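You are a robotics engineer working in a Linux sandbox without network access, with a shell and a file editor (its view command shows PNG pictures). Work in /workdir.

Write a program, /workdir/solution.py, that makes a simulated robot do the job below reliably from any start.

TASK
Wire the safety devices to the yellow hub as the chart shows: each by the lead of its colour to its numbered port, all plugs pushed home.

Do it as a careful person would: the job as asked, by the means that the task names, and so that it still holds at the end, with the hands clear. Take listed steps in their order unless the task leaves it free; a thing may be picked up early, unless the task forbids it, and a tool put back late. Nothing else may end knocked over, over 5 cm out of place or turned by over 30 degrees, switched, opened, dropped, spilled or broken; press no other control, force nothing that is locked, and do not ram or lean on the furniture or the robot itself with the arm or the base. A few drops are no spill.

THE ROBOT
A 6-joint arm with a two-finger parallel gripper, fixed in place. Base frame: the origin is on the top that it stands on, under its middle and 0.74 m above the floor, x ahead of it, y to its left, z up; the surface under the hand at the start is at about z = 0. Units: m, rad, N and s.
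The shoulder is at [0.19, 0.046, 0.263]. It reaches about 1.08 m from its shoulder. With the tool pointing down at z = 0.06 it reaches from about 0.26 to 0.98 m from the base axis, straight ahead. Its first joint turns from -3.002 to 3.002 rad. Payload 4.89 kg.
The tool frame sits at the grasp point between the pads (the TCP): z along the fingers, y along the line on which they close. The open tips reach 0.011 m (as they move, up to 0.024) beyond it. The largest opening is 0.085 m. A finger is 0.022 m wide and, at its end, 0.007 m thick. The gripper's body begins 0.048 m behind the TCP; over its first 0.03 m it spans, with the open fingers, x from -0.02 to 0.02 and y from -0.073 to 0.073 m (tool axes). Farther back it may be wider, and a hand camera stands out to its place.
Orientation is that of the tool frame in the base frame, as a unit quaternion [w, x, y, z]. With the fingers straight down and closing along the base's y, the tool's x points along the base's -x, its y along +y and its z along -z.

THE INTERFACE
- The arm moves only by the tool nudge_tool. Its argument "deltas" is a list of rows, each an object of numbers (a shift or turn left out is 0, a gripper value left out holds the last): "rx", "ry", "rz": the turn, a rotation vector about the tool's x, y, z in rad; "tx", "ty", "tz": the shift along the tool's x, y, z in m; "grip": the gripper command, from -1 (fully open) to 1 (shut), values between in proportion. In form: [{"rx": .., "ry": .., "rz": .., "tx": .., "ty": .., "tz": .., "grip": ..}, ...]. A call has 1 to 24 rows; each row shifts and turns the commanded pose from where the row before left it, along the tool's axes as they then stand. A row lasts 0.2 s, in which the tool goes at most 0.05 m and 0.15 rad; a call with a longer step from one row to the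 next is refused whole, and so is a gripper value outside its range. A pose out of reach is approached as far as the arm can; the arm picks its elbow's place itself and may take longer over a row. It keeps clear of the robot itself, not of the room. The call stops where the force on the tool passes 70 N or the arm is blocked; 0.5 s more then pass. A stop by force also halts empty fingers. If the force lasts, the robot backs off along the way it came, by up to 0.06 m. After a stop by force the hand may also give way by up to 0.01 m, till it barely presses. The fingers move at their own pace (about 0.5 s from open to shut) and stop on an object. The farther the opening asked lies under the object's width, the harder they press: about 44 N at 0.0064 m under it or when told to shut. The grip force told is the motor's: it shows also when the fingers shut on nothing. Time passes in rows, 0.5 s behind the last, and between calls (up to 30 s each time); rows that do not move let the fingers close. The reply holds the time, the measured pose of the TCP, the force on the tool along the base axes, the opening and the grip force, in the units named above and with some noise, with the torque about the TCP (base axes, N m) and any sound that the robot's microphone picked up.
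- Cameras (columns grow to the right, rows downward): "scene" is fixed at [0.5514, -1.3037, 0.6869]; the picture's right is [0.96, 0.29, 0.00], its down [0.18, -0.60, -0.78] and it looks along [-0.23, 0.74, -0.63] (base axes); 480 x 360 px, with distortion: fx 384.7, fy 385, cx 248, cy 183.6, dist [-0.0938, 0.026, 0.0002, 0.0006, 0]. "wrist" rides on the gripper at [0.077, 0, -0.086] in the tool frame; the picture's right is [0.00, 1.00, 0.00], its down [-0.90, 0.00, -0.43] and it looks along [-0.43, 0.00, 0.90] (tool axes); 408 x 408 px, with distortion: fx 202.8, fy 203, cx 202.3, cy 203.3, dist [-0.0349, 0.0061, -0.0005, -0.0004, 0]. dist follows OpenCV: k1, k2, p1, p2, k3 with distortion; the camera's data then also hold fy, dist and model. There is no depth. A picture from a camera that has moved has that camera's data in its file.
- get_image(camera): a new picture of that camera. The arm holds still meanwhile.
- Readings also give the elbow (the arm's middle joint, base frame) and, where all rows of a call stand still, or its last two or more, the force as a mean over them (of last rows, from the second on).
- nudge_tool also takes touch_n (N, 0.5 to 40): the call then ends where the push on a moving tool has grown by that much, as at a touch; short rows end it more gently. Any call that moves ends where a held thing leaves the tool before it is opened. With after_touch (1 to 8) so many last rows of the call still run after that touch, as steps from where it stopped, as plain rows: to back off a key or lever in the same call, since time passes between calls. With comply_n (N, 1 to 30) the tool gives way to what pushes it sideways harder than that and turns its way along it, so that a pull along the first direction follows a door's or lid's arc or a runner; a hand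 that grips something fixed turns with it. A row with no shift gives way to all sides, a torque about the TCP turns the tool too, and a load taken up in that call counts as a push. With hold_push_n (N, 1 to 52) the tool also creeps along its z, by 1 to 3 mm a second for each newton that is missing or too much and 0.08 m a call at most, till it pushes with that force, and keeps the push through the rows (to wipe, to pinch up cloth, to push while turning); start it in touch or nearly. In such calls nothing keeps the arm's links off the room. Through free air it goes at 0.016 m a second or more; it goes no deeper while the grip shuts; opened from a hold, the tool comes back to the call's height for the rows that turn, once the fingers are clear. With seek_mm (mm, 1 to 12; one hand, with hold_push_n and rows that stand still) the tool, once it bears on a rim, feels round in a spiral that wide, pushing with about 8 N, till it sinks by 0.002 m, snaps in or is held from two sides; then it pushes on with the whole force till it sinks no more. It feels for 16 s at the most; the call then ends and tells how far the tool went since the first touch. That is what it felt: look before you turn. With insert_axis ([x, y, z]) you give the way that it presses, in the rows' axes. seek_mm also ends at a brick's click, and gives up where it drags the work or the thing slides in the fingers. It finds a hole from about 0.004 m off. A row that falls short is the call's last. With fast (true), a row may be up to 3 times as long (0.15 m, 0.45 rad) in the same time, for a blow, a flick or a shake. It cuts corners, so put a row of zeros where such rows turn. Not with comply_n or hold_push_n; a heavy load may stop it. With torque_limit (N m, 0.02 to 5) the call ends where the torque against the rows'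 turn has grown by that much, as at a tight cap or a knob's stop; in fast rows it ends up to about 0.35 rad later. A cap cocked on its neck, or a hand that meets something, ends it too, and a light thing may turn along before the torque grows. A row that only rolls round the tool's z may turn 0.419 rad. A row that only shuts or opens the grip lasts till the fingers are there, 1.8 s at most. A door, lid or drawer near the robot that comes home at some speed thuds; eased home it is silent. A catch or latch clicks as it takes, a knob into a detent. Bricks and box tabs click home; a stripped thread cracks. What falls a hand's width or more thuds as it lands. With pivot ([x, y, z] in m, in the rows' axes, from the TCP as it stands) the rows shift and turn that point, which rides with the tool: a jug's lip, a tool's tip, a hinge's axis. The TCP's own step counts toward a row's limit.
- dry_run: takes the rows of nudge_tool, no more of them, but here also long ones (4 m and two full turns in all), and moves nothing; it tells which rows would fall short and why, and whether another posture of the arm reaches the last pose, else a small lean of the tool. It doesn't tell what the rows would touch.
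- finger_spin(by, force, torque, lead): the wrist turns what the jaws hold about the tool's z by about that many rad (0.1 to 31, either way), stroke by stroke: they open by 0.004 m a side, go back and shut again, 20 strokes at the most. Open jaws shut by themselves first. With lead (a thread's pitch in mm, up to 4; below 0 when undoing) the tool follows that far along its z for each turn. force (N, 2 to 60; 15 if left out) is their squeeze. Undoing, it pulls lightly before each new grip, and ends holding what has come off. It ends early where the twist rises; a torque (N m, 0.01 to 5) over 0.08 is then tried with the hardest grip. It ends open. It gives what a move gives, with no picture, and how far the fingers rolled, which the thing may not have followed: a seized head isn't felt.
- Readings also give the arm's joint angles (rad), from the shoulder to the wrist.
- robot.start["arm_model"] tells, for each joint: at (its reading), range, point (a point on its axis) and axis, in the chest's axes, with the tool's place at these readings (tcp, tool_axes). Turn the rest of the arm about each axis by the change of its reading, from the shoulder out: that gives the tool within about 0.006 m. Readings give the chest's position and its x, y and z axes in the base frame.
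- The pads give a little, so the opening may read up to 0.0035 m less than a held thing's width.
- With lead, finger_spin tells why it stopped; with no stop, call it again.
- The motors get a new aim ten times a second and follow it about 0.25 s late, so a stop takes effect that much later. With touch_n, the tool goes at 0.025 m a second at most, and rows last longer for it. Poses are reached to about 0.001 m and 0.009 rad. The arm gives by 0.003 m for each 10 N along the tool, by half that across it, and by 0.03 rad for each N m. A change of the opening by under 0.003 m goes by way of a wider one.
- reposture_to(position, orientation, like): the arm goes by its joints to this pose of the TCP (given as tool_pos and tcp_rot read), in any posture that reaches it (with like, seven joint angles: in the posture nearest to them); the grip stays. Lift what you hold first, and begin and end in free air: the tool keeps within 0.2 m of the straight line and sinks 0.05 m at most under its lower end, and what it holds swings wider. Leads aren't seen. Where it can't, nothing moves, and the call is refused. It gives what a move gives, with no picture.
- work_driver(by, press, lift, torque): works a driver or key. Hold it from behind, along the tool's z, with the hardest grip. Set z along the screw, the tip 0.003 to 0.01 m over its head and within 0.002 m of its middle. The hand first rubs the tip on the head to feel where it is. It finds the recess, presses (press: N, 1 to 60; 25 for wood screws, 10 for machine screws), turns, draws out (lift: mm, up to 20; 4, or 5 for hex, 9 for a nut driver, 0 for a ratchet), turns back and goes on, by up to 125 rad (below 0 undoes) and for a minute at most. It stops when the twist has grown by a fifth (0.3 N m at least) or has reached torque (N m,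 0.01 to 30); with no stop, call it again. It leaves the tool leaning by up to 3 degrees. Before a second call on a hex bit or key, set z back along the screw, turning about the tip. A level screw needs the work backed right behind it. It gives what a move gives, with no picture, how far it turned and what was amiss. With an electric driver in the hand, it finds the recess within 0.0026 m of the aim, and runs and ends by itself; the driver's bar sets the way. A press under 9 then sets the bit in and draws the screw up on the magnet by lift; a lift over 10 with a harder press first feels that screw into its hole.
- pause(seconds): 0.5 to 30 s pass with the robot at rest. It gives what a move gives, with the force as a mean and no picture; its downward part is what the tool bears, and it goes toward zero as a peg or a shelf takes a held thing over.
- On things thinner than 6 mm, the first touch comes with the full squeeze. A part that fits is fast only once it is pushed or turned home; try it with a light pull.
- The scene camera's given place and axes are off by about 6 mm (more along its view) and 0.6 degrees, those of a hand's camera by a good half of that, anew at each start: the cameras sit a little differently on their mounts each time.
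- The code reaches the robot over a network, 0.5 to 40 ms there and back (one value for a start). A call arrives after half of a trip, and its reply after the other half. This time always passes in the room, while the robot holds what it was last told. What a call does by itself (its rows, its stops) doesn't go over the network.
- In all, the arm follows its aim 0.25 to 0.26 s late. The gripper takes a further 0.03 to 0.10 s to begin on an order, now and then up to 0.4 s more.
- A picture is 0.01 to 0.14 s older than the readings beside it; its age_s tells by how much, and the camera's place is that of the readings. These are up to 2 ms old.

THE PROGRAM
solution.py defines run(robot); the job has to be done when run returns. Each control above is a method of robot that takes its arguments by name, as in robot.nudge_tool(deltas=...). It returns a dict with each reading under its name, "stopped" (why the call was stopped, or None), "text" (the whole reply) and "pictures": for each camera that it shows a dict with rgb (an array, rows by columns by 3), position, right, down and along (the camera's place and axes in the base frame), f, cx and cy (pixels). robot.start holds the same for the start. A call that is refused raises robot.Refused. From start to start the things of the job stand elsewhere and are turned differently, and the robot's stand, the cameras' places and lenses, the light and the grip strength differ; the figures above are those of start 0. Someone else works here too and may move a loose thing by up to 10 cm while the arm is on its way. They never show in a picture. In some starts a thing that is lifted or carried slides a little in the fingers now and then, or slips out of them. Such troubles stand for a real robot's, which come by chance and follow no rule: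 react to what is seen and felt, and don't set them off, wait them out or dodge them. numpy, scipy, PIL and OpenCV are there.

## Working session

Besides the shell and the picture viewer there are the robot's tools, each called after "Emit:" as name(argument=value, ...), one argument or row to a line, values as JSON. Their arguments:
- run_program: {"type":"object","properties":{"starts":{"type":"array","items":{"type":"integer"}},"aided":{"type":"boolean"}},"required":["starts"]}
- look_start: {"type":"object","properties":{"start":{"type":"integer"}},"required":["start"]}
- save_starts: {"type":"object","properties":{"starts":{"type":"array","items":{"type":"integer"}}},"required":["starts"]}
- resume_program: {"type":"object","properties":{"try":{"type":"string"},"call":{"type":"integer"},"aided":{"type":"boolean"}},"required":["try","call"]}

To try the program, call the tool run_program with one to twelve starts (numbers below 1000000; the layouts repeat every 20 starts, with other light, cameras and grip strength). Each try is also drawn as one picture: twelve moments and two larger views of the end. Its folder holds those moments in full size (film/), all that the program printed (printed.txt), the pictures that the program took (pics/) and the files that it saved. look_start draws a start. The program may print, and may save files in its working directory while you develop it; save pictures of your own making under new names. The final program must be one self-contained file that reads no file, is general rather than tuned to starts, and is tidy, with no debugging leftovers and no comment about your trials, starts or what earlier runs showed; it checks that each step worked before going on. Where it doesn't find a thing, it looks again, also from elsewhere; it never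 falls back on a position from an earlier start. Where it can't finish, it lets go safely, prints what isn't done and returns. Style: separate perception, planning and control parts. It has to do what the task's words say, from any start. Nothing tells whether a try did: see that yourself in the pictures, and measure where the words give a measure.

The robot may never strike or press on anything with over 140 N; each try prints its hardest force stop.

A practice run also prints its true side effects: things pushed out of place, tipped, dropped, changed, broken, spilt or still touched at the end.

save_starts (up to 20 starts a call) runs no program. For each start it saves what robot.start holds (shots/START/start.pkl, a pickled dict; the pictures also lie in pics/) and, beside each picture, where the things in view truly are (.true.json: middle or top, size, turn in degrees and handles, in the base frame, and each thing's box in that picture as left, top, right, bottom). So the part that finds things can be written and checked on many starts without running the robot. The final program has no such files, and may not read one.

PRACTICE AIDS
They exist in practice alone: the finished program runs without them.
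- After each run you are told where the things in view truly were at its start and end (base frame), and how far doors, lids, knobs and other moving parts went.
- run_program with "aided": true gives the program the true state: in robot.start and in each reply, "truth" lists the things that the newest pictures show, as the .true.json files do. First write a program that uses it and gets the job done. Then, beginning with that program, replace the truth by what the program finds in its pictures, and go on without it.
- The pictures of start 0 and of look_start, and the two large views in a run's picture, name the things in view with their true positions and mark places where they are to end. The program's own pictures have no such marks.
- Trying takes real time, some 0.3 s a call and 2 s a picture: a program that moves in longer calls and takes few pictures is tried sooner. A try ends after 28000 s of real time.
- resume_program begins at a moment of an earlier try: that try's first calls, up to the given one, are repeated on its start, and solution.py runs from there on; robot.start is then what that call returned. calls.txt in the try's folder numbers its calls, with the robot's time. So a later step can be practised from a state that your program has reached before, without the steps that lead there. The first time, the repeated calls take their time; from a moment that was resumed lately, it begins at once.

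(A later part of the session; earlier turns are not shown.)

```bash
cd /workdir; cat src/e_job.py; cat dev/tail_log.py; cat dev/tail_resume.py; cat dev/final.sh
```

```text
# ======================================================================================
# The job
# ======================================================================================

ROUNDS = 4
TRIES = 12
WELL_SEEN, BARELY_SEEN = 0.77, 0.68
# Heights above home at which a plug may be, and surely is, not fully in.
SUSPECT, PROUD = 0.0012, 0.0042


class NotFound(Setback):
    """No plug of the lead was found that can be gripped."""


class Job:
    """Looks, decides on the next step, has it done and checks the outcome."""

    def __init__(self, robot):
        self.arm, self.bench = Arm(robot), Bench()
        self.fitter = Fitter(self.arm, self.bench)
        self.failed_grasps, self.failed_places = [], defaultdict(list)
        self.staying, self.postponed = set(), set()
        self.raised = []

    # ---- Getting to know the bench

    def survey(self):
        self.find_the_board()
        self.read_the_chart()
        bench = self.bench
        for spot in bench.board.to_base(SEARCH_SPOTS[:2]):
            views = self.views_of(spot, 0.4)
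            for lead in bench.leads:
                plugs = [] if lead in bench.last_seen else self.loose_plugs(lead, views)
                if plugs and plugs[0].quality > WELL_SEEN:
                    bench.last_seen[lead] = np.mean([plug.middle for plug in plugs], 0)

    def find_the_board(self):
        arm, start = self.arm, self.arm.pose
        for swing, camera in itertools.product((0, 0.4, -0.25, 0.8), ("scene", "wrist")):
            ahead = turn(swing * UP) @ ((start.p - SHOULDER) * [1, 1, 0])
            lookout = Pose(SHOULDER * [1, 1, 0] + ahead + 0.36 * UP, turn(swing * UP) @ start.R)
            with suppress(Setback):
                arm.move(arm.aim.shifted(max(0, 0.36 - arm.aim.p[2]) * UP), lookout, opening=AJAR)
                arm.mount, self.bench.board = np.zeros(6), find_board(arm.picture(camera))
                if self.bench.board is not None and self.measure_the_board():
                    return
        self.bench.board = None
        raise Setback("the hub was not found")

    def measure_the_board(self):
        """Finds the sockets' exact places. Returns whether the views agree on them."""
        bench, look = self.bench, self.fitter.views_from
        views = look([looking_at(bench.board.to_base([-0.09, 0, 0.04]), 0.36, bench.back, 0.55)])
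        bench.board = snap_to_sockets(views[0], find_board(views[0]) or bench.board)
        for distance, swing, pitch in ((0.25, 0.7, 0.55), (0.25, 0, 1.05), (0.25, -0.7, 0.55), (0.24, 0, 0.05)):
            views += look([looking_at(bench.board.to_base([-0.04, 0, 0.04]), distance, bench.back + swing, pitch)])
        bench.board, self.arm.mount, agreement = calibrate(views, bench.board)
        log("board", bench.board.p, np.degrees(bench.board.yaw), self.arm.mount, agreement)
        return agreement > 0.5

    def read_the_chart(self):
        """Reads the chart, from further places as long as the reading is in doubt."""
        bench, readings = self.bench, Counter()
        for distance, swing, pitch in ((0.38, 0, 0.95), (0.35, 0.3, 0.85), (0.35, -0.3, 0.85), (0.45, 0, 0.7)):
            pose = looking_at(bench.board.to_base([-0.3, 0, 0.11]), distance, bench.back + swing, pitch)
            if bench.planner().clearance(pose, self.fitter.shape()) < 0.01:
                continue
            view, = self.fitter.views_from([pose])
            chart = find_chart(view, bench.board)
            if chart is not None:
                leads, margin = read_chart(view, chart)
                log("chart", bench.board.to_local(chart.p), margin, [tuple(lead) for lead in leads])
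                bench.chart = chart
                readings[tuple(leads)] += margin
                if readings[tuple(leads)] > 0.08:
                    break
        if not readings:
            raise Setback("the chart was not found")
        bench.leads = readings.most_common(1)[0][0]

    # ---- Finding a plug

    def views_of(self, target, distance):
        try:
            return self.fitter.views_from(pair_of_views(self.bench.planner(), self.fitter.shape(), target, distance))
        except Setback:
            return []

    def loose_plugs(self, lead, views):
        """The lead's plugs in these views that are in no socket; they count less where a pick has failed."""
        bench = self.bench
        seats = [seated_plug(bench.place(socket)).middle for socket in bench.seated]
        plugs = [plug._replace(quality=plug.quality - 0.05 * sum(
                     np.linalg.norm(place - plug.middle) < 0.015 for place in self.failed_places[lead]))
                 for plug in find_plugs(views, bench.board, bench.chart, lead.colour)
                 if all(np.linalg.norm(seat - plug.middle) > 0.014 for seat in seats)]
        plugs = sorted(plugs, key=lambda plug: -plug.quality)[:2 - len(bench.sockets_of(lead))]
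        plugs = [plug for plug in plugs if plug.quality > max(BARELY_SEEN, plugs[0].quality - 0.12)]
        log_plugs(self, lead, views, plugs)
        return plugs

    def locate(self, lead):
        """Looks where the lead should be, then elsewhere. Returns a grasp of a loose plug and the views."""
        bench, options = self.bench, []
        for target, distance in bench.places_to_search(lead):
            views = self.views_of(target, distance)
            plugs = self.loose_plugs(lead, views)
            grasp, _ = choose_grasp(bench.planner(), plugs, views, self.failed_grasps)
            if grasp is not None:
                options.append((grasp, views, np.mean([plug.middle for plug in plugs], 0)))
            sure = [plug for plug in plugs if plug.quality > WELL_SEEN]
            if sure and (grasp is not None or len(sure) + len(bench.sockets_of(lead)) == 2):
                break
        if not options:
            raise NotFound("no loose plug was seen that can be gripped")
        grasp, views, bench.last_seen[lead] = max(options, key=lambda option: option[0].plug.quality)
        return grasp, views

    def look_closely(self, lead, plug, views):
        """The plug as these views show it, and how well the last of them agrees."""
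        sights = [PlugSight(view, lead.colour) for view in views]
        plug = refine_plug(sights, self.bench.board, plug.numbers)
        return plug, sights[-1].score(plug.numbers[None])[0]

    def pick_up(self, lead):
        """Finds a loose plug of the lead and lifts it. Returns it as it lay, if the grip serves for a
        port; otherwise it is laid down in a better place."""
        fitter = self.fitter
        if self.bench.sockets_of(lead) and len(self.failed_places[lead]) >= 4:
            raise NotFound("the loose plug could not be picked up")
        grasp, wide = self.locate(lead)
        self.failed_places[lead].append(grasp.plug.middle)
        close = fitter.views_from(close_views(self.bench.planner(), fitter.shape(), grasp.pose))
        plug, _ = self.look_closely(lead, grasp.plug, close)
        log_plugs(self, lead, close, [plug])
        if plug.quality < 0.62:
            raise Setback("the plug is not where it seemed to be")
        grasp, for_port = choose_grasp(self.bench.planner(), [plug], wide + close, self.failed_grasps)
        if grasp is None:
            raise NotFound("the plug lies where it can't be gripped")
        if not for_port:
            side = np.sign(self.bench.board.to_local(plug.middle)[1])
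            wide += self.views_of(self.bench.board.to_base([-0.01, 0.3 * side, 0]), 0.3)
        self.failed_grasps.append(grasp.pose)
        fitter.travel(grasp.pose.backed(HOVER), opening=grasp.opening)
        plug, agreement = self.look_closely(lead, plug, close + [self.arm.picture()])
        log_plugs(self, lead, [0, 0, 0], [plug], agreement)
        if agreement < 0.55 or np.linalg.norm(plug.middle - grasp.plug.middle) > 0.005:
            raise Setback("the plug is no longer where it was seen")
        fitter.take(lead, plug, grasp)
        self.failed_grasps.pop()
        self.failed_places[lead].clear()
        if for_port:
            return plug
        fitter.put_down(lead, wide + close)
        return None

    # ---- Checking

    def check_seats(self):
        """Looks which plugs are in their sockets. Returns how far each stands above home."""
        bench, heights = self.bench, {}
        self.fitter.known_upsets, self.fitter.unsettled = self.fitter.upsets(), False
        target = bench.board.to_base([-0.05, 0, 0.06])
        views = self.fitter.views_from([looking_at(target, 0.25, bench.back + swing, pitch)
                                        for swing, pitch in ((-0.45, 0.95), (0, 1.1), (0.45, 0.95))])
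        for socket, lead in {**dict(bench.goals()), **bench.seated}.items():
            quality, height = fit_seated(views, bench.place(socket), lead.colour)
            known = socket in bench.seated
            if known or quality > 0.5:  # dbg
                log("seat", lead.colour, socket, known, round(quality, 2), round(height * 1000, 1))
            if known and quality > (0.55 if lead.colour == "white" else 0.48):
                heights[socket] = height
            elif known:
                del bench.seated[socket]
                bench.last_seen[lead] = bench.place(socket)
            elif quality > 0.65 and len(bench.sockets_of(lead)) < 2:
                bench.seated[socket] = lead
                heights[socket] = max(height, PROUD)
        return heights

    def settle(self, least):
        """Pushes home the plugs that seem to stand at least this much too high, and looks again."""
        pushed = set()
        for tries_left in reversed(range(5)):
            heights = self.check_seats()
            self.raised = [socket for socket in sorted(heights, reverse=True)
                           if heights[socket] >= (PROUD if socket in pushed else least)]
            if not (tries_left and (self.raised or self.fitter.may_have_disturbed())):
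                break
            pushed.update(socket for socket in self.raised if self.attempt(self.fitter.push_home, socket, heights[socket]))

    # ---- The steps

    def port_for(self, lead, plug):
        """The port for the held plug. A lead that lies across from its device is first put into its own
        port for good, since its loose end would otherwise be dragged in between hub and devices."""
        bench = self.bench
        if lead.device in bench.seated:
            return lead.port
        if lead.port not in bench.seated and bench.lies_across(lead, plug) and len(bench.spare_ports(lead)) > 1:
            self.staying.add(lead)
            return lead.port
        return bench.spare_ports(lead)[0]

    def advance(self, lead):
        """Does the next step of a lead."""
        bench, fitter = self.bench, self.fitter
        log("==", lead.colour, bench.sockets_of(lead))
        if lead.device not in bench.seated:
            ports = sorted(bench.sockets_of(lead), key=lambda port: port == lead.port)
            if ports and not (ports == [lead.port] and lead in self.staying and bench.spare_ports(lead)):
                return self.serve_device(lead, ports[0])
        if not bench.spare_ports(lead):
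            raise Setback("no port is free")
        try:
            plug = self.pick_up(lead)
        except NotFound:
            return self.bring_out(lead)
        if plug is None:
            return None
        port = self.port_for(lead, plug)
        try:
            fitter.plug_into_port(lead, port)
        except Snagged:
            fitter.put_back(lead)
            return self.bring_out(lead)
        if lead.device in bench.seated or (port == lead.port and lead in self.staying):
            return fitter.let_go()
        return self.serve_device(lead, port)

    def serve_device(self, lead, port):
        """Moves the plug from the port to the device, and sees to it that the loose end can be had."""
        self.fitter.move_to_device(lead, port)
        if len(self.bench.sockets_of(lead)) == 1:
            with suppress(NotFound):
                if not self.bench.is_among_loops(self.locate(lead)[0].plug.middle, 0.135):
                    return
            self.bring_out(lead)

    def bring_out(self, lead):
        """Shifts a lead whose loose end can't be had by means of its other end."""
        self.failed_places[lead].clear()
        self.settle(PROUD)
        sockets = self.bench.sockets_of(lead)
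        if sockets == [lead.device]:
            self.fitter.lay_out_again(lead)
        elif sockets == [lead.port]:
            self.staying.discard(lead)
        elif not sockets:
            self.postponed.add(lead)

    def free_the_hand(self, lead):
        """Puts down what the hand holds after a setback, and takes the hand away."""
        arm, fitter = self.arm, self.fitter
        with suppress(Setback):
            if fitter.held is not None and fitter.is_holding():
                return fitter.set_aside(lead)
            if fitter.held is not None:
                self.bench.last_seen[lead] = arm.pose.p * [1, 1, 0]
                if arm.opening > 0.002:
                    return fitter.put_back(lead)
        with suppress(Setback):
            fitter.let_go()

    def attempt(self, step, *arguments, lead=None):
        """Does a step. Returns whether it worked; if not, the hand is free again."""
        try:
            step(*arguments)
            return True
        except Setback:
            self.free_the_hand(lead)
            return False

    def fill(self, socket, lead):
        """Gets the lead into the socket, moving on any other that is in it, or gives up for this round."""
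        for _ in range(TRIES):
            if self.bench.seated.get(socket) == lead or lead in self.postponed:
                break
            mover = self.bench.seated.get(socket, lead)
            self.attempt(self.advance, mover, lead=mover)
            if self.fitter.may_have_disturbed():
                self.attempt(self.settle, PROUD)

    def wire(self):
        """Goes through the goals in rounds. In the first, no loop is closed over a device that still waits."""
        bench = self.bench
        for first in [True] + [False] * (ROUNDS - 1):
            self.postponed.clear()
            self.failed_places.clear()
            for socket, lead in bench.goals():
                if not (first and socket in PORTS and bench.device_waits_beside(lead)):
                    self.fill(socket, lead)
            if self.attempt(self.settle, SUSPECT) and not bench.open_goals():
                break

    def finish(self):
        """Takes the hand clear and tells what is not done."""
        bench = self.bench
        if bench.board is not None:
            self.attempt(self.fitter.travel, Pose(bench.board.to_base([0.13, 0, 0.3]), tool_axes(bench.back, 0.5)))
        for socket, lead in bench.goals():
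            name = f"port {socket + 1}" if socket in PORTS else DEVICES[DEVICE_SOCKETS.index(socket)]
            if bench.seated.get(socket) != lead:
                print(f"Not done: the {lead.colour} lead is not plugged into {name}.")
            elif socket in self.raised:
                print(f"Not done: the {lead.colour} plug in {name} may not be fully home.")


def run(robot):
    job = Job(robot)
    try:
        job.survey()
        job.wire()
    except Setback as setback:
        print(f"Not done: {setback}.")
    job.finish()

import pickle as _pk
np.set_printoptions(precision=4,suppress=True,linewidth=250,legacy='1.25')
_f=open('log.txt','a'); _S={'n':0,'truth':None,'arm':None,'calls':0,'pic':None}
def log(*a):
    arm=_S['arm']
    print('%6.1f p%d'%(arm.reply['time'] if arm else 0,_S['n']),*a,file=_f,flush=True)
_init=Arm.__init__
class _Rb:
    def __init__(self,r): self.r=r; self.start=r.start; self.Refused=r.Refused
    def nudge_tool(self,**k): return self.r.nudge_tool(**k)
    def get_image(self,camera):
        o=self.r.get_image(camera=camera); _S['n']+=1; _S['truth']=o.get('truth'); _S['pic']=o['pictures'][camera]; return o
def _init2(self,robot): _init(self,_Rb(robot))
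Arm.__init__=_init2
_pic=Arm.picture
def _picture(self,camera='wrist'):
    v=_pic(self,camera); v.n=_S['n']; pic=dict(_S['pic']); pic['position']=pic['position']+(np.median(self.camera_offsets,0) if camera=='wrist' else 0)
    _S['view']=v; _pk.dump(dict(pic=pic,truth=_S['truth'],tool=tuple(self.pose),time=self.reply['time'],opening=self.opening),open('v%03d.pkl'%_S['n'],'wb'))
    return v
Arm.picture=_picture
_note=Arm.note
def _note2(self,reply,commanded=None):
    _S['arm']=self
    r=_note(self,reply,commanded)
    h=[l for l in reply['text'].splitlines() if l.startswith('heard') and l!='heard: snap']
    st=reply['stopped'] or ''
    if h or (st and 'sank' not in st) or np.linalg.norm(reply['wrist_force'])>6 and not st: log('   *',*h,st[:80],reply['wrist_force'])
    return r
Arm.note=_note2
def _tp(colour):
    return [t for t in _S['truth'] or [] if t['name']==colour+' plug']
def log_plugs(job,lead,views,plugs,last=None):
    _pk.dump((tuple(job.bench.board),tuple(job.bench.chart),job.arm.mount),open('cal.pk','wb'))
    s=''
    for p in plugs:
        c=p.tip-0.0275*p.axis; T=[t for t in _tp(lead.colour) if np.linalg.norm(t['centre']-c)<0.02]
        s+=' | %d %d %d y%.0f s%.0f q%.2f'%(*job.bench.board.to_local(p.middle)*1000,np.degrees((p.numbers[3]-job.bench.board.yaw+np.pi)%(2*np.pi)-np.pi),np.degrees(p.numbers[4]),p.quality)
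        for t in T[:1]: s+=' (e %.1f %.1f %.1f s%d)'%(*(c-t['centre'])*1000,90-t['tilt'])
    if not plugs and _tp(lead.colour): s+=' truth '+str([(job.bench.board.to_local(t['centre']).round(3),t['tilt']) for t in _tp(lead.colour)])
    log('see' if len(views)<3 else 'hov',lead.colour,s,'' if last is None else 'last %.2f'%last)
def log_grasp(job,g,pose):
    a=g.plug.axis@g.pose.R
    log('grasp %.1f s%.0f%s r%.0f m%.1f w%.0f'%(g.cost,np.degrees(np.arccos(a[2])),'f' if a[0]>0 else '',np.degrees(np.arcsin(g.pose.R[2,1])),g.margin*1000,g.opening*1000),'off',(job.arm.pose.to_local(pose.p)*1000).round(1),job.arm.force)
def log_held(job):
    v=job.arm.picture(); a=job.arm; h=job.held; c=a.pose.to_base(h.tip-0.0275*h.axis)
    T=[t for t in _S['truth'] or [] if 'plug' in t['name'] and np.linalg.norm(t['centre']-c)<0.015]
    _S['held']=[((job.bench.board.R.T@(t['centre']-c)*1000).round(1),t['tilt']) for t in T]
    _pk.dump(tuple(h),open('held%03d.pk'%v.n,'wb'))
def log_push(job,pose,snapped):
    a=job.arm
    log('pushed','OK' if snapped else 'NO',(job.bench.board.R.T@(a.pose.p-pose.p)*1000).round(1),*[x for t in _S.get('held',[]) for x in t],a.opening,'' if snapped else [l for l in a.reply['text'].splitlines() if 'first touch' in l])
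    _S['held']=[]
def _sb(self,*a):
    Exception.__init__(self,*a); arm=_S['arm']
    log({'NotFound':'NOTFOUND','Snagged':'SNAGGED'}.get(type(self).__name__,'SETBACK'),*a,arm.opening if arm and 'grip' in str(a) else '')
Setback.__init__=_sb

import json as _js
def run(robot):
    cfg=_js.load(open('/workdir/tmp/resume.json'))
    job=Job(robot); arm,bench,fitter=job.arm,job.bench,job.fitter
    b,c,arm.mount=_pk.load(open('/workdir/runs/%s/cal.pk'%cfg['try'],'rb')); bench.board,bench.chart=Pose(*b),Pose(*c)
    L={n:Lead(n,6+i,p) for i,(n,p) in enumerate((('red',1),('green',3),('blue',0),('orange',5),('white',2),('purple',4)))}
    bench.leads=tuple(L.values()); bench.seated={int(k):L[v] for k,v in cfg['seated'].items()}
    for k,v in cfg.get('last',{}).items(): bench.last_seen[L[k]]=bench.board.to_base(v)
    def pic(tag):
        a=robot.get_image(camera='scene')['pictures']['scene']['rgb']; b=robot.get_image(camera='wrist')['pictures']['wrist']['rgb']
        cv2.imwrite('x_%s_s.png'%tag,np.asarray(a)[:,:,::-1]); cv2.imwrite('x_%s_w.png'%tag,np.asarray(b)[:,:,::-1])
        log(tag,bench.board.to_local(arm.pose.p).round(3),(bench.board.R.T@arm.force).round(1),arm.reply['torque'],dict(arm.sounds))
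    exec(open('/workdir/tmp/resume_do.py').read(),{**globals(),**locals()})
#!/bin/sh
# the final file: the sources without their debugging lines
cd /workdir; cat src/a_*.py src/b_*.py src/c_*.py src/d_*.py src/e_*.py | grep -v -E '^ *log(_[a-z]+)?\(|# dbg$' > ${1:-solution.py}
python3 -c "import ast,sys;ast.parse(open('${1:-solution.py}').read())"; grep -n -E '\blog|dbg' ${1:-solution.py}; python3 -m pyflakes ${1:-solution.py} 2>/dev/null; wc -l ${1:-solution.py}
```

```bash
cd /workdir; cat src/c_planning.py
```

```text
# ======================================================================================
# Planning
# ======================================================================================


def hand_spheres(opening):
    """The hand as spheres (x, y, z, radius) in the tool frame."""
    half = opening / 2
    end = FINGER_END - 0.0125 * (opening / 0.085) ** 3
    finger = [[x, half + y, end, 0] for x in (-0.011, 0.011) for y in (0, 0.007)]
    finger += [[x, half + 0.0035, end - back, 0.0035]
               for x in (-0.0075, 0, 0.0075) for back in (0.004, 0.012, 0.021, 0.031)]
    links = [[half + 0.011, end - 0.041, 0.008], [half + 0.022, end - 0.051, 0.008],
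             [0.75 * half + 0.034, end - 0.07, 0.009], [0.3 * half + 0.053, -0.068, 0.01]]
    finger += [[x, y, z, r] for x in (-0.007, 0.007) for y, z, r in links]
    finger += [[x, half + 0.003, end - 0.047, 0.007] for x in (-0.013, 0.013)]
    finger += [[0, 0.022, -0.066, 0.02], [-0.04, 0.009, -0.075, 0.015], [-0.04, 0.009, -0.092, 0.015]]
    body = [[0, 0, -0.1, 0.04], [0, 0, -0.13, 0.04], [0, 0, -0.17, 0.045], [0, 0, -0.21, 0.048],
            [0, 0, -0.25, 0.05], [0.082, 0, -0.095, 0.026], [0.055, 0, -0.11, 0.02]]
    return np.vstack([finger, np.array(finger) * [1, -1, 1, 1], body])


def plug_spheres(plug):
    return np.array([[*(plug.tip - back * plug.axis), radius]
                     for back, radius in ((0.003, 0.0045), (0.017, 0.007), (0.04, 0.007))])


def moved(spheres, pose):
    return np.c_[pose.to_base(spheres[:, :3]), spheres[:, 3]]


def arm_spheres(posture):
    """The links from the upper arm to the wrist as spheres in the base frame."""
    side, elbow, root, wrist = posture.side, posture.elbow, posture.wrist_root, posture.wrist
    links = [(SHOULDER + 0.138 * side, elbow + 0.138 * side, 7, 0.06),
             (elbow, elbow + 0.138 * side, 3, 0.065), (elbow, root - WRIST_SIDE * side, 10, 0.045),
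             (root - (WRIST_SIDE + 0.01) * side, root, 4, 0.047), (root, wrist, 3, 0.047)]
    return np.vstack([np.c_[np.linspace(a, b, n), np.full(n, r)] for a, b, n, r in links])


def box(frame, low, high):
    low, high = np.array(low, float), np.array(high, float)
    return frame.to_base((low + high) / 2), frame.R, (high - low) / 2


class Boxes:
    """A set of turned boxes to keep away from."""

    def __init__(self, boxes):
        self.middles, self.axes, self.halves = (np.array(part) for part in zip(*boxes))

    def distances(self, points):
        """The points' distances from each box; negative inside."""
        beyond = np.abs((points[None] - self.middles[:, None]) @ self.axes) - self.halves[:, None]
        return np.linalg.norm(np.maximum(beyond, 0), axis=2) + np.minimum(beyond.max(2), 0)

    def gaps(self, spheres):
        """Each sphere's distance from the nearest box."""
        return self.distances(spheres[:, :3]).min(0) - spheres[:, 3]

    def near(self, spheres, reach):
        """Those of the boxes that come within reach of the spheres, and at least the nearest."""
        gaps = (self.distances(spheres[:, :3]) - spheres[:, 3]).min(1)
        keep = gaps <= max(reach, gaps.min())
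        return Boxes(zip(self.middles[keep], self.axes[keep], self.halves[keep]))


def furniture(board, chart, occupied):
    """The bench and what stands on it; `occupied` are the sockets that hold a plug."""
    boxes = [box(board, [-2, -2, -1], [2, 2, 0]),
             box(board, [-0.18, -0.205, -0.1], [0.048, 0.205, 0.008]),
             box(board, [-0.0175, -0.1245, -0.1], [0.0355, 0.1245, SOCKET_Z]),
             box(board, [-0.004, -0.142, -0.1], [0.022, 0.142, 0.013]),
             box(board, [-0.177, -0.1935, -0.1], [-0.0805, 0.1935, SOCKET_Z]),
             box(board, [-0.177, -0.195, -0.1], [-0.131, 0.195, 0.087])]
    boxes += [box(level_frame(0, 0, 0), [-0.17, -0.215, 0.06], [0.155, 0.135, 0.105]),
              box(level_frame(0, 0, 0), [-0.1, -0.21, 0.1], [-0.035, -0.145, 1.2])]
    if chart is None:
        boxes.append(box(board, [-0.6, -0.35, -0.1], [-0.24, 0.32, 0.27]))
    else:
        boxes.append(box(chart, [-CHART_WIDTH / 2, -0.2, -0.12], [CHART_WIDTH / 2, CHART_HEIGHT, 0]))
    reach = np.array([PLUG_RADIUS, PLUG_RADIUS, 0])
    boxes += [box(board, s - reach, s + reach + (PLUG_LENGTH - PIN_LENGTH) * UP) for s in occupied]
    return Boxes(boxes)


class Planner:
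    """Finds ways for the arm between the obstacles."""

    def __init__(self, board, obstacles):
        self.board, self.obstacles = board, obstacles

    def clearance(self, pose, hand):
        """Least gap to an obstacle; the arm's links are held to 0.01 m more than the hand."""
        posture = posture_for(pose)
        if posture is None:
            return -1.0
        spheres = np.vstack([moved(hand, pose), arm_spheres(posture) + [0, 0, 0, 0.01]])
        return min(self.obstacles.gaps(spheres).min(), self.self_clearance(spheres[:len(hand)], posture))

    @staticmethod
    def self_clearance(hand, posture):
        """Gap between the hand and the arm's own stand, shoulder and upper arm."""
        column = np.hypot(*(hand[:, :2] - SHOULDER[:2]).T) - hand[:, 3] - 0.1
        column[hand[:, 2] > SHOULDER[2] + 0.15] = 1
        links = arm_spheres(posture)[:17]
        apart = np.linalg.norm(hand[:, None, :3] - links[:, :3], axis=2) - hand[:, 3:] - links[:, 3]
        return min(column.min(), apart.min())

    def is_free(self, a, b, hand, margin):
        """Whether the direct way keeps the margin, or what an end that is closer has of it."""
        poses = poses_between(a, b, 0.025, 0.14)
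        gap_a, gap_b = self.clearance(a, hand), self.clearance(b, hand)
        previous = posture_for(a)
        for pose in poses:
            needed = min(margin, gap_a - 0.002 + 0.3 * np.linalg.norm(pose.p - a.p),
                         gap_b - 0.002 + 0.3 * np.linalg.norm(pose.p - b.p))
            posture = posture_for(pose)
            if posture is None or self.clearance(pose, hand) < needed:
                return False
            if previous is not None and np.abs(posture.joints - previous.joints).max() > 0.6:
                return False
            previous = posture
        return True

    def among_loops(self, a, b):
        """How far the direct way goes sideways where the loops of plugged-in leads stand."""
        u, v, z = self.board.to_local(np.linspace(a.p, b.p, 12)).T
        return np.mean((u < 0.06) & (np.abs(v) < 0.22) & (z < 0.2)) * np.hypot(*(a.p - b.p)[:2])

    def way(self, start, goal, hand, anchor=None, margin=0.015):
        """Poses to pass from start to goal, or None. `anchor` is a socket that the held lead is in."""
        nodes = [start, goal]
        for end, height, pull in itertools.product((start, goal), (0.14, 0.22, 0.3, 0.38), (0, 0.1)):
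            if height > end.p[2] + 0.02:
                inward = pull * np.sign(np.hypot(*(end.p - SHOULDER)[:2]) - 0.6)
                shift = -inward * unit((end.p - SHOULDER) * [1, 1, 0]) + (height - end.p[2]) * UP
                nodes.append(end.shifted(shift))
        for v, height, yaw in itertools.product((-0.15, 0.15), (0.22, 0.34), (np.pi, np.pi / 2, -np.pi / 2)):
            nodes.append(Pose(self.board.to_base([0.08, v, height]), tool_axes(self.board.yaw + yaw, 0.1)))
        nodes = nodes[:2] + [n for n in nodes[2:] if self.clearance(n, hand) > margin
                             and (anchor is None or np.linalg.norm(n.p - anchor) < LEAD_REACH)]

        def effort(a, b):
            turning = angle_between(a.R[:, 2], b.R[:, 2]) + abs(last_joint(a) - last_joint(b))
            return 0.03 + np.hypot(np.linalg.norm(a.p - b.p), 0.2 * turning)

        queue, done = [(0.0, 0.0, [0])], set()
        while queue:
            _, cost, route = heapq.heappop(queue)
            last = route[-1]
            if last in done or (last and not self.is_free(nodes[route[-2]], nodes[last], hand, margin)):
                continue
            if last == 1:
                return [nodes[i] for i in route[1:]]
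            done.add(last)
            for i in set(range(len(nodes))) - done:
                total = cost + effort(nodes[last], nodes[i]) + 2 * self.among_loops(nodes[last], nodes[i])
                heapq.heappush(queue, (total + (i != 1) * effort(nodes[i], goal), total, route + [i]))
        return None


def looking_at(target, distance, yaw, pitch):
    """The tool pose that shows the target in the free part of the hand camera's picture."""
    axes = tool_axes(yaw, pitch)
    return Pose(target - axes @ (distance * unit([-0.17, 0, 1]) + CAMERA_MOUNT), axes)


def pair_of_views(planner, hand, target, distance):
    """Two tool poses, side by side, that show the target; none where the arm can't get there."""
    options = grid([0.15, 0.4, 0.65, 0.9, -0.15], [0, 0.5, -0.5, 1.0, -1.0, 1.6, -1.6], [0, 0.05])
    for pitch, swing, more in sorted(options, key=lambda o: abs(o[0] - 0.15) + 0.5 * abs(o[1]) + 4 * o[2]):
        middle = looking_at(target, distance + more, planner.board.yaw + np.pi + swing, pitch)
        pair = [middle.shifted(side * 0.055 * middle.R[:, 1]) for side in (-1, 1)]
        if all(planner.clearance(pose, hand) > 0.02 for pose in pair):
            return pair
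    return []


def close_views(planner, hand, grip):
    """Tool poses that show the place of a grip closely from both sides."""
    poses = []
    for side in (-1, 1):
        for sideways, back in ((0.1, 0.11), (0.07, 0.11), (0.07, 0.15), (0.04, 0.11), (0, 0.11), (0, HOVER)):
            pose = grip.backed(back).shifted(side * sideways * grip.R[:, 1])
            if planner.clearance(pose, hand) > 0.02 and pose.p[2] > 0.09:
                poses.append(pose)
                break
    return poses or [grip.backed(HOVER)]


def ways_out(planner, hand, start):
    """Routes that take the open hand out from among the loops: straight up, or first aside, out from
    under a loop that lies over it."""
    board, low = planner.board, start.backed(0.045)
    low = low.shifted(max(0, 0.115 - low.p[2]) * UP)
    outward = np.sign(board.to_local(start.p)[1])
    routes = []
    for ahead, aside in ((0, 0), (0.03, 0.06), (0.03, -0.06), (0.13, 0.08), (0.13, -0.08), (0.16, 0)):
        corner = low.shifted(board.R @ [ahead, outward * aside, 0])
        top = corner.shifted(board.R @ [0.035, 0, 0.09])
        if planner.clearance(top, hand) > 0.005 and planner.is_free(low, corner, hand, 0.002):
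            routes.append([start.backed(0.045), corner, top])
    return routes or [[start.backed(0.045), low]]


def dodges(planner, hand, start, held):
    """Poses to go on from when a loop may hang on the held plug or on the hand: first the start itself,
    then with the plug drawn back and its tip lowered, then to the front and to either side."""
    poses = []
    if held is not None:
        drawn = start.shifted(-0.05 * unit(start.R @ held.axis * [1, 1, 0.01]))
        poses += [Pose(drawn.p, drawn.R @ turn([0, -np.sign(held.axis[0]) * dip, 0])) for dip in (0.6, 0)]
    poses += [start.shifted(planner.board.R @ shift) for shift in ([0.13, 0, 0], [0.03, 0.08, 0], [0.03, -0.08, 0])]
    return [start] + [pose for pose in poses
                      if planner.clearance(pose, hand) > 0.005 and planner.is_free(start, pose, hand, 0.005)]


# ---- Grasps --------------------------------------------------------------------------

Grasp = namedtuple("Grasp", "plug pose opening margin cost")
HOVER = 0.075
PAD_HALF = 0.011
TIP_SPHERES = hand_spheres(0)[:, 2] > FINGER_END - 0.015
# Openings, each with an offset of the plug from the middle between the fingers.
FINGER_GAPS = [(opening, side * offset) for opening, offsets in
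               ((0.029, (0, 0.0035)), (0.023, (0, 0.0035)), (0.019, (0, 0.002)))
               for offset in offsets for side in ((-1, 1) if offset else (1,))]


def grasp_axes(axis, slant, roll):
    """Tool axes with the camera on the cable's side; `slant` is the fingers' angle to the plug."""
    below = turn(roll * axis) @ unit(axis * axis[2] - UP + [1e-6, 0, 0])
    z, x = axis * np.cos(slant) + below * np.sin(slant), below * np.cos(slant) - axis * np.sin(slant)
    return np.column_stack([x, cross(z, x), z])


class GraspSearch:
    """Searches the ways to grip a loose plug. Grasps for the port can go on to the hub; the others,
    which may also be on the cable behind the plug, only serve to shift it."""

    def __init__(self, planner, views, failures, for_port):
        self.planner, self.views, self.failures, self.for_port = planner, views, failures, for_port

    def orientations(self, plug):
        """Tool axes with their costs, cheapest first."""
        slants = (85, 75, 65, 55, 45, 30, 15) + (() if self.for_port else (95, 105, 115, 125, 135))
        rolls = [side * roll for roll in (7, 14, 20, 28, 40, 60, 90, 120, 150) for side in (-1, 1)] + [0, 180]
        options = []
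        for slant, roll, flip in itertools.product(slants, rolls, (1,) if self.for_port else (1, -1)):
            axes = grasp_axes(plug.axis, rad(slant), rad(roll)) * [flip, flip, 1]
            tilt = angle_between(axes[:, 2], -UP)
            if tilt < rad(65):
                options.append((abs(slant - 85) / 120 + 0.5 * tilt + 0.8 * abs(axes[2, 1]) + 0.2 * (flip < 0), axes))
        return sorted(options, key=lambda option: option[0])

    def placements(self, plug, axes):
        """All ways to put the fingers around the plug with these tool axes, cheapest first."""
        along = plug.axis @ axes
        stations = (0.032, 0.027, 0.037, 0.042) if self.for_port else (0.032, 0.02, 0.042, 0.07)
        station, shift, overlap, which = grid(
            stations, (0, 0.004, 0.007), (0.011, 0.008, 0.006, 0.005, 0.004, 0.003, 0.002),
            range(len(FINGER_GAPS))).T
        which = which.astype(int)
        opening, offset = np.array(FINGER_GAPS)[which].T
        contact = np.column_stack([-np.sign(along[0] * along[2]) * shift, offset, FINGER_END - overlap])
        places = plug.tip - station[:, None] * plug.axis - contact @ axes.T
        margin = np.minimum(overlap, PAD_HALF - shift)
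        past_contact = PAD_HALF * abs(along[0]) - contact[:, 0] * along[0] + overlap * along[2]
        hands = np.array([moved(hand_spheres(gap[0]), Pose(np.zeros(3), axes)) for gap in FINGER_GAPS])
        spheres = hands[which] + np.c_[places, np.zeros(len(places))][:, None]
        obstacles = self.planner.obstacles.near(spheres[0], 0.06)
        gaps = obstacles.gaps(spheres.reshape(-1, 4)).reshape(len(places), -1)
        tip_gap, body_gap = gaps[:, TIP_SPHERES].min(1), gaps[:, ~TIP_SPHERES].min(1)
        play = opening / 2 - np.abs(offset) - PLUG_RADIUS
        cost = (ramp(margin, 0.0045, 0.001) * 1.5 + ramp(margin, 0.008, 0) * 0.3 + 25 * shift
                + ramp(tip_gap, 0.002, 0) * 0.8 + ramp(tip_gap, 0.005, 0) * 0.2
                + ramp(body_gap, 0.008, 0) * 0.6 + ramp(play, 0.0075, 0) ** 2 * 0.9
                + 25 * np.abs(station - GRIP_POINT))
        for failed in self.failures:
            apart = np.linalg.norm(places - failed.p, axis=1) / 0.01
            cost += 1.5 * np.exp(-apart ** 2 - np.sum(turn_between(failed.R, axes) ** 2) / 0.3 ** 2)
        fits = (tip_gap > 0.0002) & (body_gap > 0.001)
        if self.for_port:
            fits &= (margin > 0.0025) & (station - past_contact > PIN_LENGTH + 0.0025)
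        chosen = np.flatnonzero(fits)
        cost = cost[chosen] + 6 * self.crowding(places[chosen], axes, opening[chosen], offset[chosen])
        return [Grasp(plug, Pose(places[i], axes), opening[i], margin[i], c)
                for c, i in sorted(zip(cost, chosen))[:3]]

    def crowding(self, places, axes, opening, offset):
        """The share of the room needed by the fingers that is taken up by leads."""
        if not len(places):
            return np.zeros(0)
        x, side, outward, back = grid(np.linspace(-0.012, 0.012, 5), (-1, 1), (0, 0.5, 1), (0.002, 0.014)).T
        inner = offset[:, None] + side * (PLUG_RADIUS + 0.0035)
        y = inner + outward * (side * (opening[:, None] / 2 + 0.008) - inner)
        local = np.stack(np.broadcast_arrays(x, y, FINGER_END - back), -1)
        return clutter(self.views, self.planner.board, places[:, None] + local @ axes.T).mean(1)

    def best(self, plug):
        """The cheapest grasp of the plug, or None."""
        best, hand = None, hand_spheres(0.019)
        for cost, axes in self.orientations(plug):
            if best is not None and cost + 0.2 > best.cost:
                break
            rough = Pose(plug.middle - 0.02 * axes[:, 2], axes)
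            if self.planner.clearance(rough, hand[~TIP_SPHERES]) < -0.025:
                continue
            for grasp in self.placements(plug, axes):
                fingers = hand_spheres(grasp.opening)
                if all(self.planner.clearance(grasp.pose.backed(back), fingers) > 0 for back in (0, 0.02, 0.045, HOVER)):
                    stretched = ramp(posture_for(grasp.pose).joints[2], 0.55, 0.25)
                    total = cost + grasp.cost + 0.4 * stretched + 5 * max(0, 0.85 - plug.quality)
                    if best is None or total < best.cost:
                        best = grasp._replace(cost=total)
                    break
        return best


def choose_grasp(planner, plugs, views, failures):
    """The best grasp and whether it serves for the port. The plug nearer to the hub is preferred."""
    def remoteness(plug):
        return 8 * np.linalg.norm(plug.middle - planner.board.p)

    options, least = [], min(map(remoteness, plugs), default=0)
    for for_port, detour in ((True, 0.0), (False, 2.0)):
        if all(cost > detour + 0.5 for cost, _, _ in options):
            search = GraspSearch(planner, views, failures, for_port)
            options += [(grasp.cost + detour + remoteness(grasp.plug) - least, grasp, for_port)
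                        for grasp in map(search.best, plugs) if grasp]
    return min(options, key=lambda option: option[0], default=(0, None, False))[1:]


def in_hand(plug, pose):
    """The plug in the tool frame once the fingers have closed on it and centred it."""
    middle, axis = pose.to_local(plug.middle), plug.axis @ pose.R
    return Plug(middle * [1, 0, 1], unit(axis * [1, 0, 1]), plug.quality)


def upright_over(place, held, yaw):
    """The tool pose that stands the held plug upright with its tip on the place. The hand stays a
    little above level, or its body would meet the bench."""
    axes = tool_axes(yaw, min(np.arctan2(-held.axis[0], held.axis[2]), rad(85)))
    return Pose(place - axes @ held.tip, axes)


def seated_plug(place):
    return Plug(place + (GRIP_POINT - PIN_LENGTH) * UP, -UP, 1.0)


def around_seated(place, yaw, pitch):
    """The tool pose with the fingers around the body of a seated plug."""
    axes = tool_axes(yaw, pitch)
    depth = np.interp(pitch, rad([10, 75]), [0.012, 0.017])
    return Pose(seated_plug(place).middle - depth * axes[:, 2], axes)


def laid_down(spot, yaw, slope, held, hand):
    """The tool pose that brings the held plug just over the bench, its tip towards `yaw`."""
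    side = np.sign(held.axis[0])
    axes = tool_axes(yaw + np.pi * (side < 0), side * (np.arcsin(held.axis[2]) - slope))
    pose = Pose(spot - axes @ held.middle, axes)
    spheres = moved(np.vstack([hand, plug_spheres(held)]), pose)
    return pose.shifted((spot[2] + 0.003 - np.min(spheres[:, 2] - spheres[:, 3])) * UP)


# Where a plug may be put down, in the board frame. The strip in front of the hub is near the
# bench's edge, so it only serves for a lead that is held by its other end.
SIDE_SPOTS = grid((-0.06, -0.01, 0.04), (-0.36, -0.31, -0.26, 0.26, 0.31, 0.36), [0])
FRONT_SPOTS = grid([0.095], np.r_[np.linspace(-0.2, 0.2, 9), -0.26, 0.26], [0])


def resting_pose(planner, tool, held, hand, anchor, views):
    """A tool pose that lays the held plug where it can be gripped well for the port, or None."""
    board, search = planner.board, GraspSearch(planner, [], [], True)
    here, axis = tool.to_base(held.middle), tool.R @ held.axis
    spots = SIDE_SPOTS if anchor is None else np.vstack([SIDE_SPOTS, FRONT_SPOTS])
    options = []
    for spot, swing in itertools.product(board.to_base(spots), rad(np.arange(-90, 91, 30))):
        lying = Plug(spot + PLUG_RADIUS * UP, heading(board.yaw + swing), 1.0)
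        if anchor is None or 0.15 < np.linalg.norm(spot - anchor) < LEAD_REACH - 0.07:
            room = level_frame(*spot[:2], board.yaw + swing).to_base(
                grid(np.linspace(-0.03, 0.03, 5), np.linspace(-0.025, 0.025, 9), [0.004]))
            away = axis if anchor is None else unit(spot - anchor)
            options.append((np.linalg.norm(spot - here) + 0.08 * angle_between(lying.axis, away)
                            + 0.6 * clutter(views, board, room).mean(), lying))
    for _, lying in sorted(options, key=lambda option: option[0])[:60]:
        grasp = search.best(lying)
        for slope in (0, 0.4, 0.8, 1.2) if grasp and grasp.cost < 0.7 else ():
            pose = laid_down(lying.middle - PLUG_RADIUS * UP, lying.numbers[3], slope, held, hand)
            if min(planner.clearance(pose.shifted(height * UP), hand_spheres(0.03)) for height in (0.002, 0.06)) > 0:
                return pose
    return None


# ---- The order of the work -----------------------------------------------------------

SEARCH_SPOTS = np.array([[0.01, -0.3, 0], [0.01, 0.34, 0], [-0.03, 0, 0.02], [-0.16, -0.42, 0], [0.02, 0.5, 0],
                         [-0.2, 0.22, 0], [-0.22, -0.18, 0], [0.05, -0.5, 0]])


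class Bench:
    """What is known: the frames, the leads, the sockets they are in and where their loose ends lie."""

    def __init__(self):
        self.board = self.chart = None
        self.leads = []
        self.seated = {}
        self.last_seen = {}

    @property
    def back(self):
        return self.board.yaw + np.pi

    def place(self, socket):
        return self.board.to_base(SOCKETS[socket])

    def sockets_of(self, lead):
        return [socket for socket, other in self.seated.items() if other == lead]

    def anchor(self, lead):
        """Where the cable leaves the lead's seated plug, if it has one."""
        return next((self.place(socket) + 0.045 * UP for socket in self.sockets_of(lead)), None)

    def planner(self):
        return Planner(self.board, furniture(self.board, self.chart, SOCKETS[list(self.seated)]))

    def goals(self):
        """Each socket with its lead, half a row at a time. The devices come from the outside inwards, as
        cables fall outwards, but those whose loop will span others last; then the ports in reverse."""
        def turn_of(lead):
            device, port = SOCKETS[lead.device][1], SOCKETS[lead.port][1]
            return device * port < 0, -abs(device)

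        goals = []
        for side in (1, -1):
            half = sorted((lead for lead in self.leads if side * SOCKETS[lead.device][1] > 0), key=turn_of)
            goals += [(lead.device, lead) for lead in half] + [(lead.port, lead) for lead in half[::-1]]
        return goals

    def open_goals(self):
        return [(socket, lead) for socket, lead in self.goals() if self.seated.get(socket) != lead]

    def device_waits_beside(self, lead):
        """Whether a device in the same half of the row as the lead's is still without its plug."""
        return any(socket in DEVICE_SOCKETS and SOCKETS[socket][1] * SOCKETS[lead.device][1] > 0
                   for socket, _ in self.open_goals())

    def spare_ports(self, lead):
        """The free ports in which to change grip, first the outermost on the side of the lead's device."""
        side = np.sign(SOCKETS[lead.device][1])
        return sorted((port for port in PORTS if port not in self.seated), key=lambda port: -side * SOCKETS[port][1])

    def is_among_loops(self, point, half_width=0.2):
        """Whether the point is where the loops of finished leads stand, or will."""
        u, v, z = self.board.to_local(point)
        return u < 0.03 and abs(v) < half_width and z < 0.15

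    def loops_reach(self, point):
        """Whether the cable of a lead that is plugged in at both ends can come as far as this point."""
        ends = [[self.place(socket) + 0.045 * UP for socket in self.sockets_of(lead)] for lead in self.leads]
        return any(len(pair) == 2 and np.linalg.norm(pair - point, axis=1).sum() < CABLE_LENGTH + 0.04 for pair in ends)

    def lies_across(self, lead, plug):
        """Whether the plug lies on the other side of the board than the lead's device."""
        return self.board.to_local(plug.middle)[1] * SOCKETS[lead.device][1] < 0

    def places_to_search(self, lead):
        """Targets and distances to look from for a loose plug, likeliest first."""
        last, anchor = self.last_seen.get(lead), self.anchor(lead)
        looks = [(spot, 0.36) for spot in self.board.to_base(SEARCH_SPOTS)
                 if anchor is None or np.linalg.norm(spot - anchor) < LEAD_REACH + 0.1]
        if last is None:
            return looks
        if anchor is not None:
            way = (last - anchor) * [1, 1, 0]
            last = last - way * max(0, 1 - 0.27 / max(np.linalg.norm(way), 0.01))
        return [(last, 0.3)] + sorted(looks, key=lambda look: np.linalg.norm(look[0] - last))
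```

```bash
cd /workdir; ls runs | tail -14; cat dev/story.sh dev/brief.sh dev/callat.sh; sh dev/brief.sh 037 111 1180 1420 170
```

```text
035_start98
035_start99
037_start100
037_start102
037_start104
037_start105
037_start107
037_start110
037_start111
037_start112
037_start113
037_start115
037_start116
037_start118
#!/bin/sh
# story.sh run start [from to]: steps and setbacks in one line
awk -v a=${3:-0} -v b=${4:-99999} '$1>=a && $1<=b' /workdir/runs/$1_start$2/log.txt | grep -e ' == ' -e SETBACK -e NOTF -e 'lay out' -e caught -e ' home ' -e 'put down' -e SNAGGED -e wary -e 'pushed NO' -e ' rake' -e ' slid ' -e ' still ' -e 'no slide' -e forced -e 'return to' -e ' sweep' -e 'seat .*True 0.[0-4]' -e 'seat .*False' | awk '{t=int($1) $2; $1="";$2=""; print t $0}' | sed -e 's/  */ /g' -e 's/SETBACK //' -e 's/the //g' -e 's/pushed NO.*/NO/' -e 's/put down.*/put/' -e 's/\(caught .\).*/\1/' -e 's/NOTFOUND.*/NOTFOUND/' -e 's/fingers did not get around plug/blocked/' -e 's/plug is not where it seemed to be/notthere/' -e 's/plug is no longer where it was seen/moved/' -e 's/arm was stopped in row .*/70N/' -e 's/== //' -e 's/plug slipped out.*/slip/' -e 's/plug has turned.*/turned/' -e 's/plug did not go in/notin/' | cut -c1-44 | awk '{k=$2 $3; if ($3 ~ /^\[/) { if (k==last) next; last=k }; print}' | tr '\n' ';'; echo
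#!/bin/sh
# brief.sh run start from to [width]
awk -v a=${3:-0} -v b=${4:-99999} '$1>=a && $1<=b' /workdir/runs/$1_start$2/log.txt | grep -v -e ' chart ' -e ' pulled ' | sed -e 's/  */ /g' -e 's/; the commanded pose is.*\[/ [/' -e 's/the tool went since the first touch://' -e 's/stopped in //' | cut -c1-${5:-130}
# callat.sh run start time -> last call ending at or before time
awk -v t=$3 '$2<=t+0.05{l=$0} END{print l}' /workdir/runs/$1_start$2/calls.txt
1180.4 p148 * row 3: the force on the tool changed by as much as was asked; the com [1.3, 0.5, -4.2]
1180.4 p148 caught 2 [ 1.3 0.5 -4.2] [0.03, -0.03, -0.02]
1187.7 p148 * row 3: the force on the tool changed by as much as was asked; the com [1.7, 1.1, -1.5]
1187.7 p148 caught 2 [ 1.7 1.1 -1.5] [0.02, 0.01, -0.02]
1194.7 p148 * row 8: the force on the tool changed by as much as was asked; the com [-1.4, -3.5, -0.8]
1194.7 p148 caught 1 [-1.4 -3.5 -0.8] [0.04, 0.01, -0.05]
1200.1 p148 * row 6: the force on the tool changed by as much as was asked; the com [0.6, -1.6, -0.9]
1200.1 p148 caught 1 [ 0.6 -1.6 -0.9] [0.03, -0.03, 0.04]
1206.0 p148 * row 7: the force on the tool changed by as much as was asked; the com [-3.4, 0.6, -2.0]
1206.0 p148 caught 1 [-3.4 0.6 -2. ] [0.05, -0.16, -0.07]
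1211.8 p148 * row 5: the force on the tool changed by as much as was asked; the com [-0.5, -0.6, -2.6]
1211.8 p148 caught 2 [-0.5 -0.6 -2.6] [0.04, -0.03, -0.02]
1217.9 p148 * row 3: the force on the tool changed by as much as was asked; the com [2.6, 0.8, -2.6]
1217.9 p148 caught 2 [ 2.6 0.8 -2.6] [0.05, 0.01, 0.02]
1225.0 p148 * row 3: the force on the tool changed by as much as was asked; the com [0.8, 0.3, -0.8]
1225.0 p148 caught 2 [ 0.8 0.3 -0.8] [0.0, -0.01, 0.0]
1232.2 p148 * row 9: the force on the tool changed by as much as was asked; the com [-2.0, -4.3, -1.8]
1232.2 p148 caught 1 [-2. -4.3 -1.8] [0.06, 0.02, -0.09]
1238.2 p148 * row 7: the force on the tool changed by as much as was asked; the com [1.0, -3.2, -1.6]
1238.2 p148 caught 1 [ 1. -3.2 -1.6] [0.03, -0.01, -0.01]
1256.4 p150 pushed OK [ 0.6 0.1 -12.6] 0.0151 
1258.5 p150 * row 7: the force on the tool changed by as much as was asked; the com [0.1, -0.7, 1.5]
1260.2 p150 ease -0.1 [ 0.1 -0.7 1.5] 0.1 [-1.3 -0.8 3.2]
1260.2 p150 firm -12.6 True
1262.9 p150 == red []
1262.9 p150 free wide
1267.6 p150 * row 4: the force on the tool changed by as much as was asked; the com [-4.9, -1.7, -2.0]
1267.6 p150 caught 2 [-4.9 -1.7 -2. ] [0.01, -0.04, 0.07]
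1270.6 p150 * row 2: the force on the tool changed by as much as was asked; the com [-3.1, -3.7, 0.7]
1270.6 p150 caught 1 [-3.1 -3.7 0.7] [0.03, 0.02, -0.01]
1273.4 p150 * row 3: the force on the tool changed by as much as was asked; the com [-2.5, -5.3, -0.6]
1273.4 p150 caught 1 [-2.5 -5.3 -0.6] [0.02, 0.0, 0.0]
1276.6 p150 * row 3: the force on the tool changed by as much as was asked; the com [-5.1, -2.6, 0.3]
1276.6 p150 caught 1 [-5.1 -2.6 0.3] [0.0, 0.02, 0.05]
1277.7 p150 free failed
1280.7 p150 * heard: pop row 5: the force on the tool passed its limit at 96 N (the readings a [-2.0, -0.5, -2.9]
1280.7 p150 SETBACK the arm was row 5: the force on the tool passed its limit at 96 N (the readings are from after the stop); the commanded pose is now the measured one 
1280.7 p150 see red 
1281.9 p150 free wide
1283.5 p150 * [-12.9, 0.8, -4.4]
1284.4 p150 * [-12.8, -0.1, -5.2]
1285.6 p150 * row 1: the force on the tool changed by as much as was asked; the com [-10.5, 2.1, -5.2]
1285.6 p150 caught 2 [-10.5 2.1 -5.2] [0.11, 0.0, -0.24]
1286.7 p150 * [-12.1, 1.3, -5.6]
1288.0 p150 * row 2: the force on the tool changed by as much as was asked; the com [-9.3, -0.2, -3.1]
1288.0 p150 caught 1 [-9.3 -0.2 -3.1] [0.13, 0.08, -0.32]
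1289.0 p150 * [-11.2, 1.5, -3.9]
1295.7 p150 * row 4: the force on the tool changed by as much as was asked; the com [-6.0, -2.6, -3.0]
1295.7 p150 caught 2 [-6. -2.6 -3. ] [0.05, 0.13, -0.22]
1299.3 p150 * row 2: the force on the tool changed by as much as was asked; the com [-6.7, 0.7, -1.7]
1299.3 p150 caught 1 [-6.7 0.7 -1.7] [0.03, 0.02, -0.2]
1300.2 p150 free failed
1303.9 p150 * heard: pop [-0.2, 0.2, -1.0]
1305.3 p152 see red | 98 -338 6 y-13 s0 q0.89 | 108 -297 7 y-13 s0 q0.88 
1310.2 p154 see red | 107 -297 6 y-13 s-0 q0.89 
1311.7 p155 hov red | 108 -297 6 y-13 s-0 q0.89 last 0.89
1316.5 p155 grasp 0.4 s85 r-0 m5.0 w29 off [-0.1 0.1 0.1] [ 0. -0.9 0.6]
1330.6 p157 pushed OK [ -0.7 0.4 -14.6] 0.0139 
1332.7 p157 * row 8: the force on the tool changed by as much as was asked; the com [0.9, -0.5, 0.8]
1334.4 p157 ease -0.2 [ 0.9 -0.5 0.8] 0.1 [-0.4 0.2 4. ]
1334.4 p157 firm -14.7 True
1342.6 p157 * heard: pop [1.0, 0.6, -1.3]
1356.7 p158 pushed OK [ 0.2 0. -12.2] 0.0144 
1359.3 p158 * row 10: the force on the tool changed by as much as was asked; the co [0.2, -0.3, 0.8]
1361.0 p158 ease -0.1 [ 0.2 -0.3 0.8] 0.0 [0.1 1.1 2.6]
1361.0 p158 firm -12.3 True
1373.1 p160 see red | -7 -261 12 y-9 s13 q0.92 
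1386.0 p163 seat purple 11 True 0.8 0.5
1386.0 p163 seat orange 9 True 0.89 0.0
1386.0 p163 seat white 10 True 0.7 1.5
1386.0 p163 seat white 2 True 0.39 2.5
1386.0 p163 seat orange 5 True 0.45 1.0
1386.0 p163 seat purple 4 True 0.79 -0.5
1386.0 p163 seat red 6 True 0.89 0.0
1386.0 p163 == blue []
1400.0 p165 see blue | 105 -248 7 y-19 s-0 q0.85 | 115 -208 6 y-14 s0 q0.85 
1404.5 p167 see blue | 115 -208 7 y-13 s0 q0.87 
1406.2 p168 hov blue | 115 -208 6 y-13 s-0 q0.86 last 0.85
1411.0 p168 grasp 0.4 s85 r-0 m5.0 w29 off [ 0. 1. -0.7] [ 0.4 0. -0.1]
```

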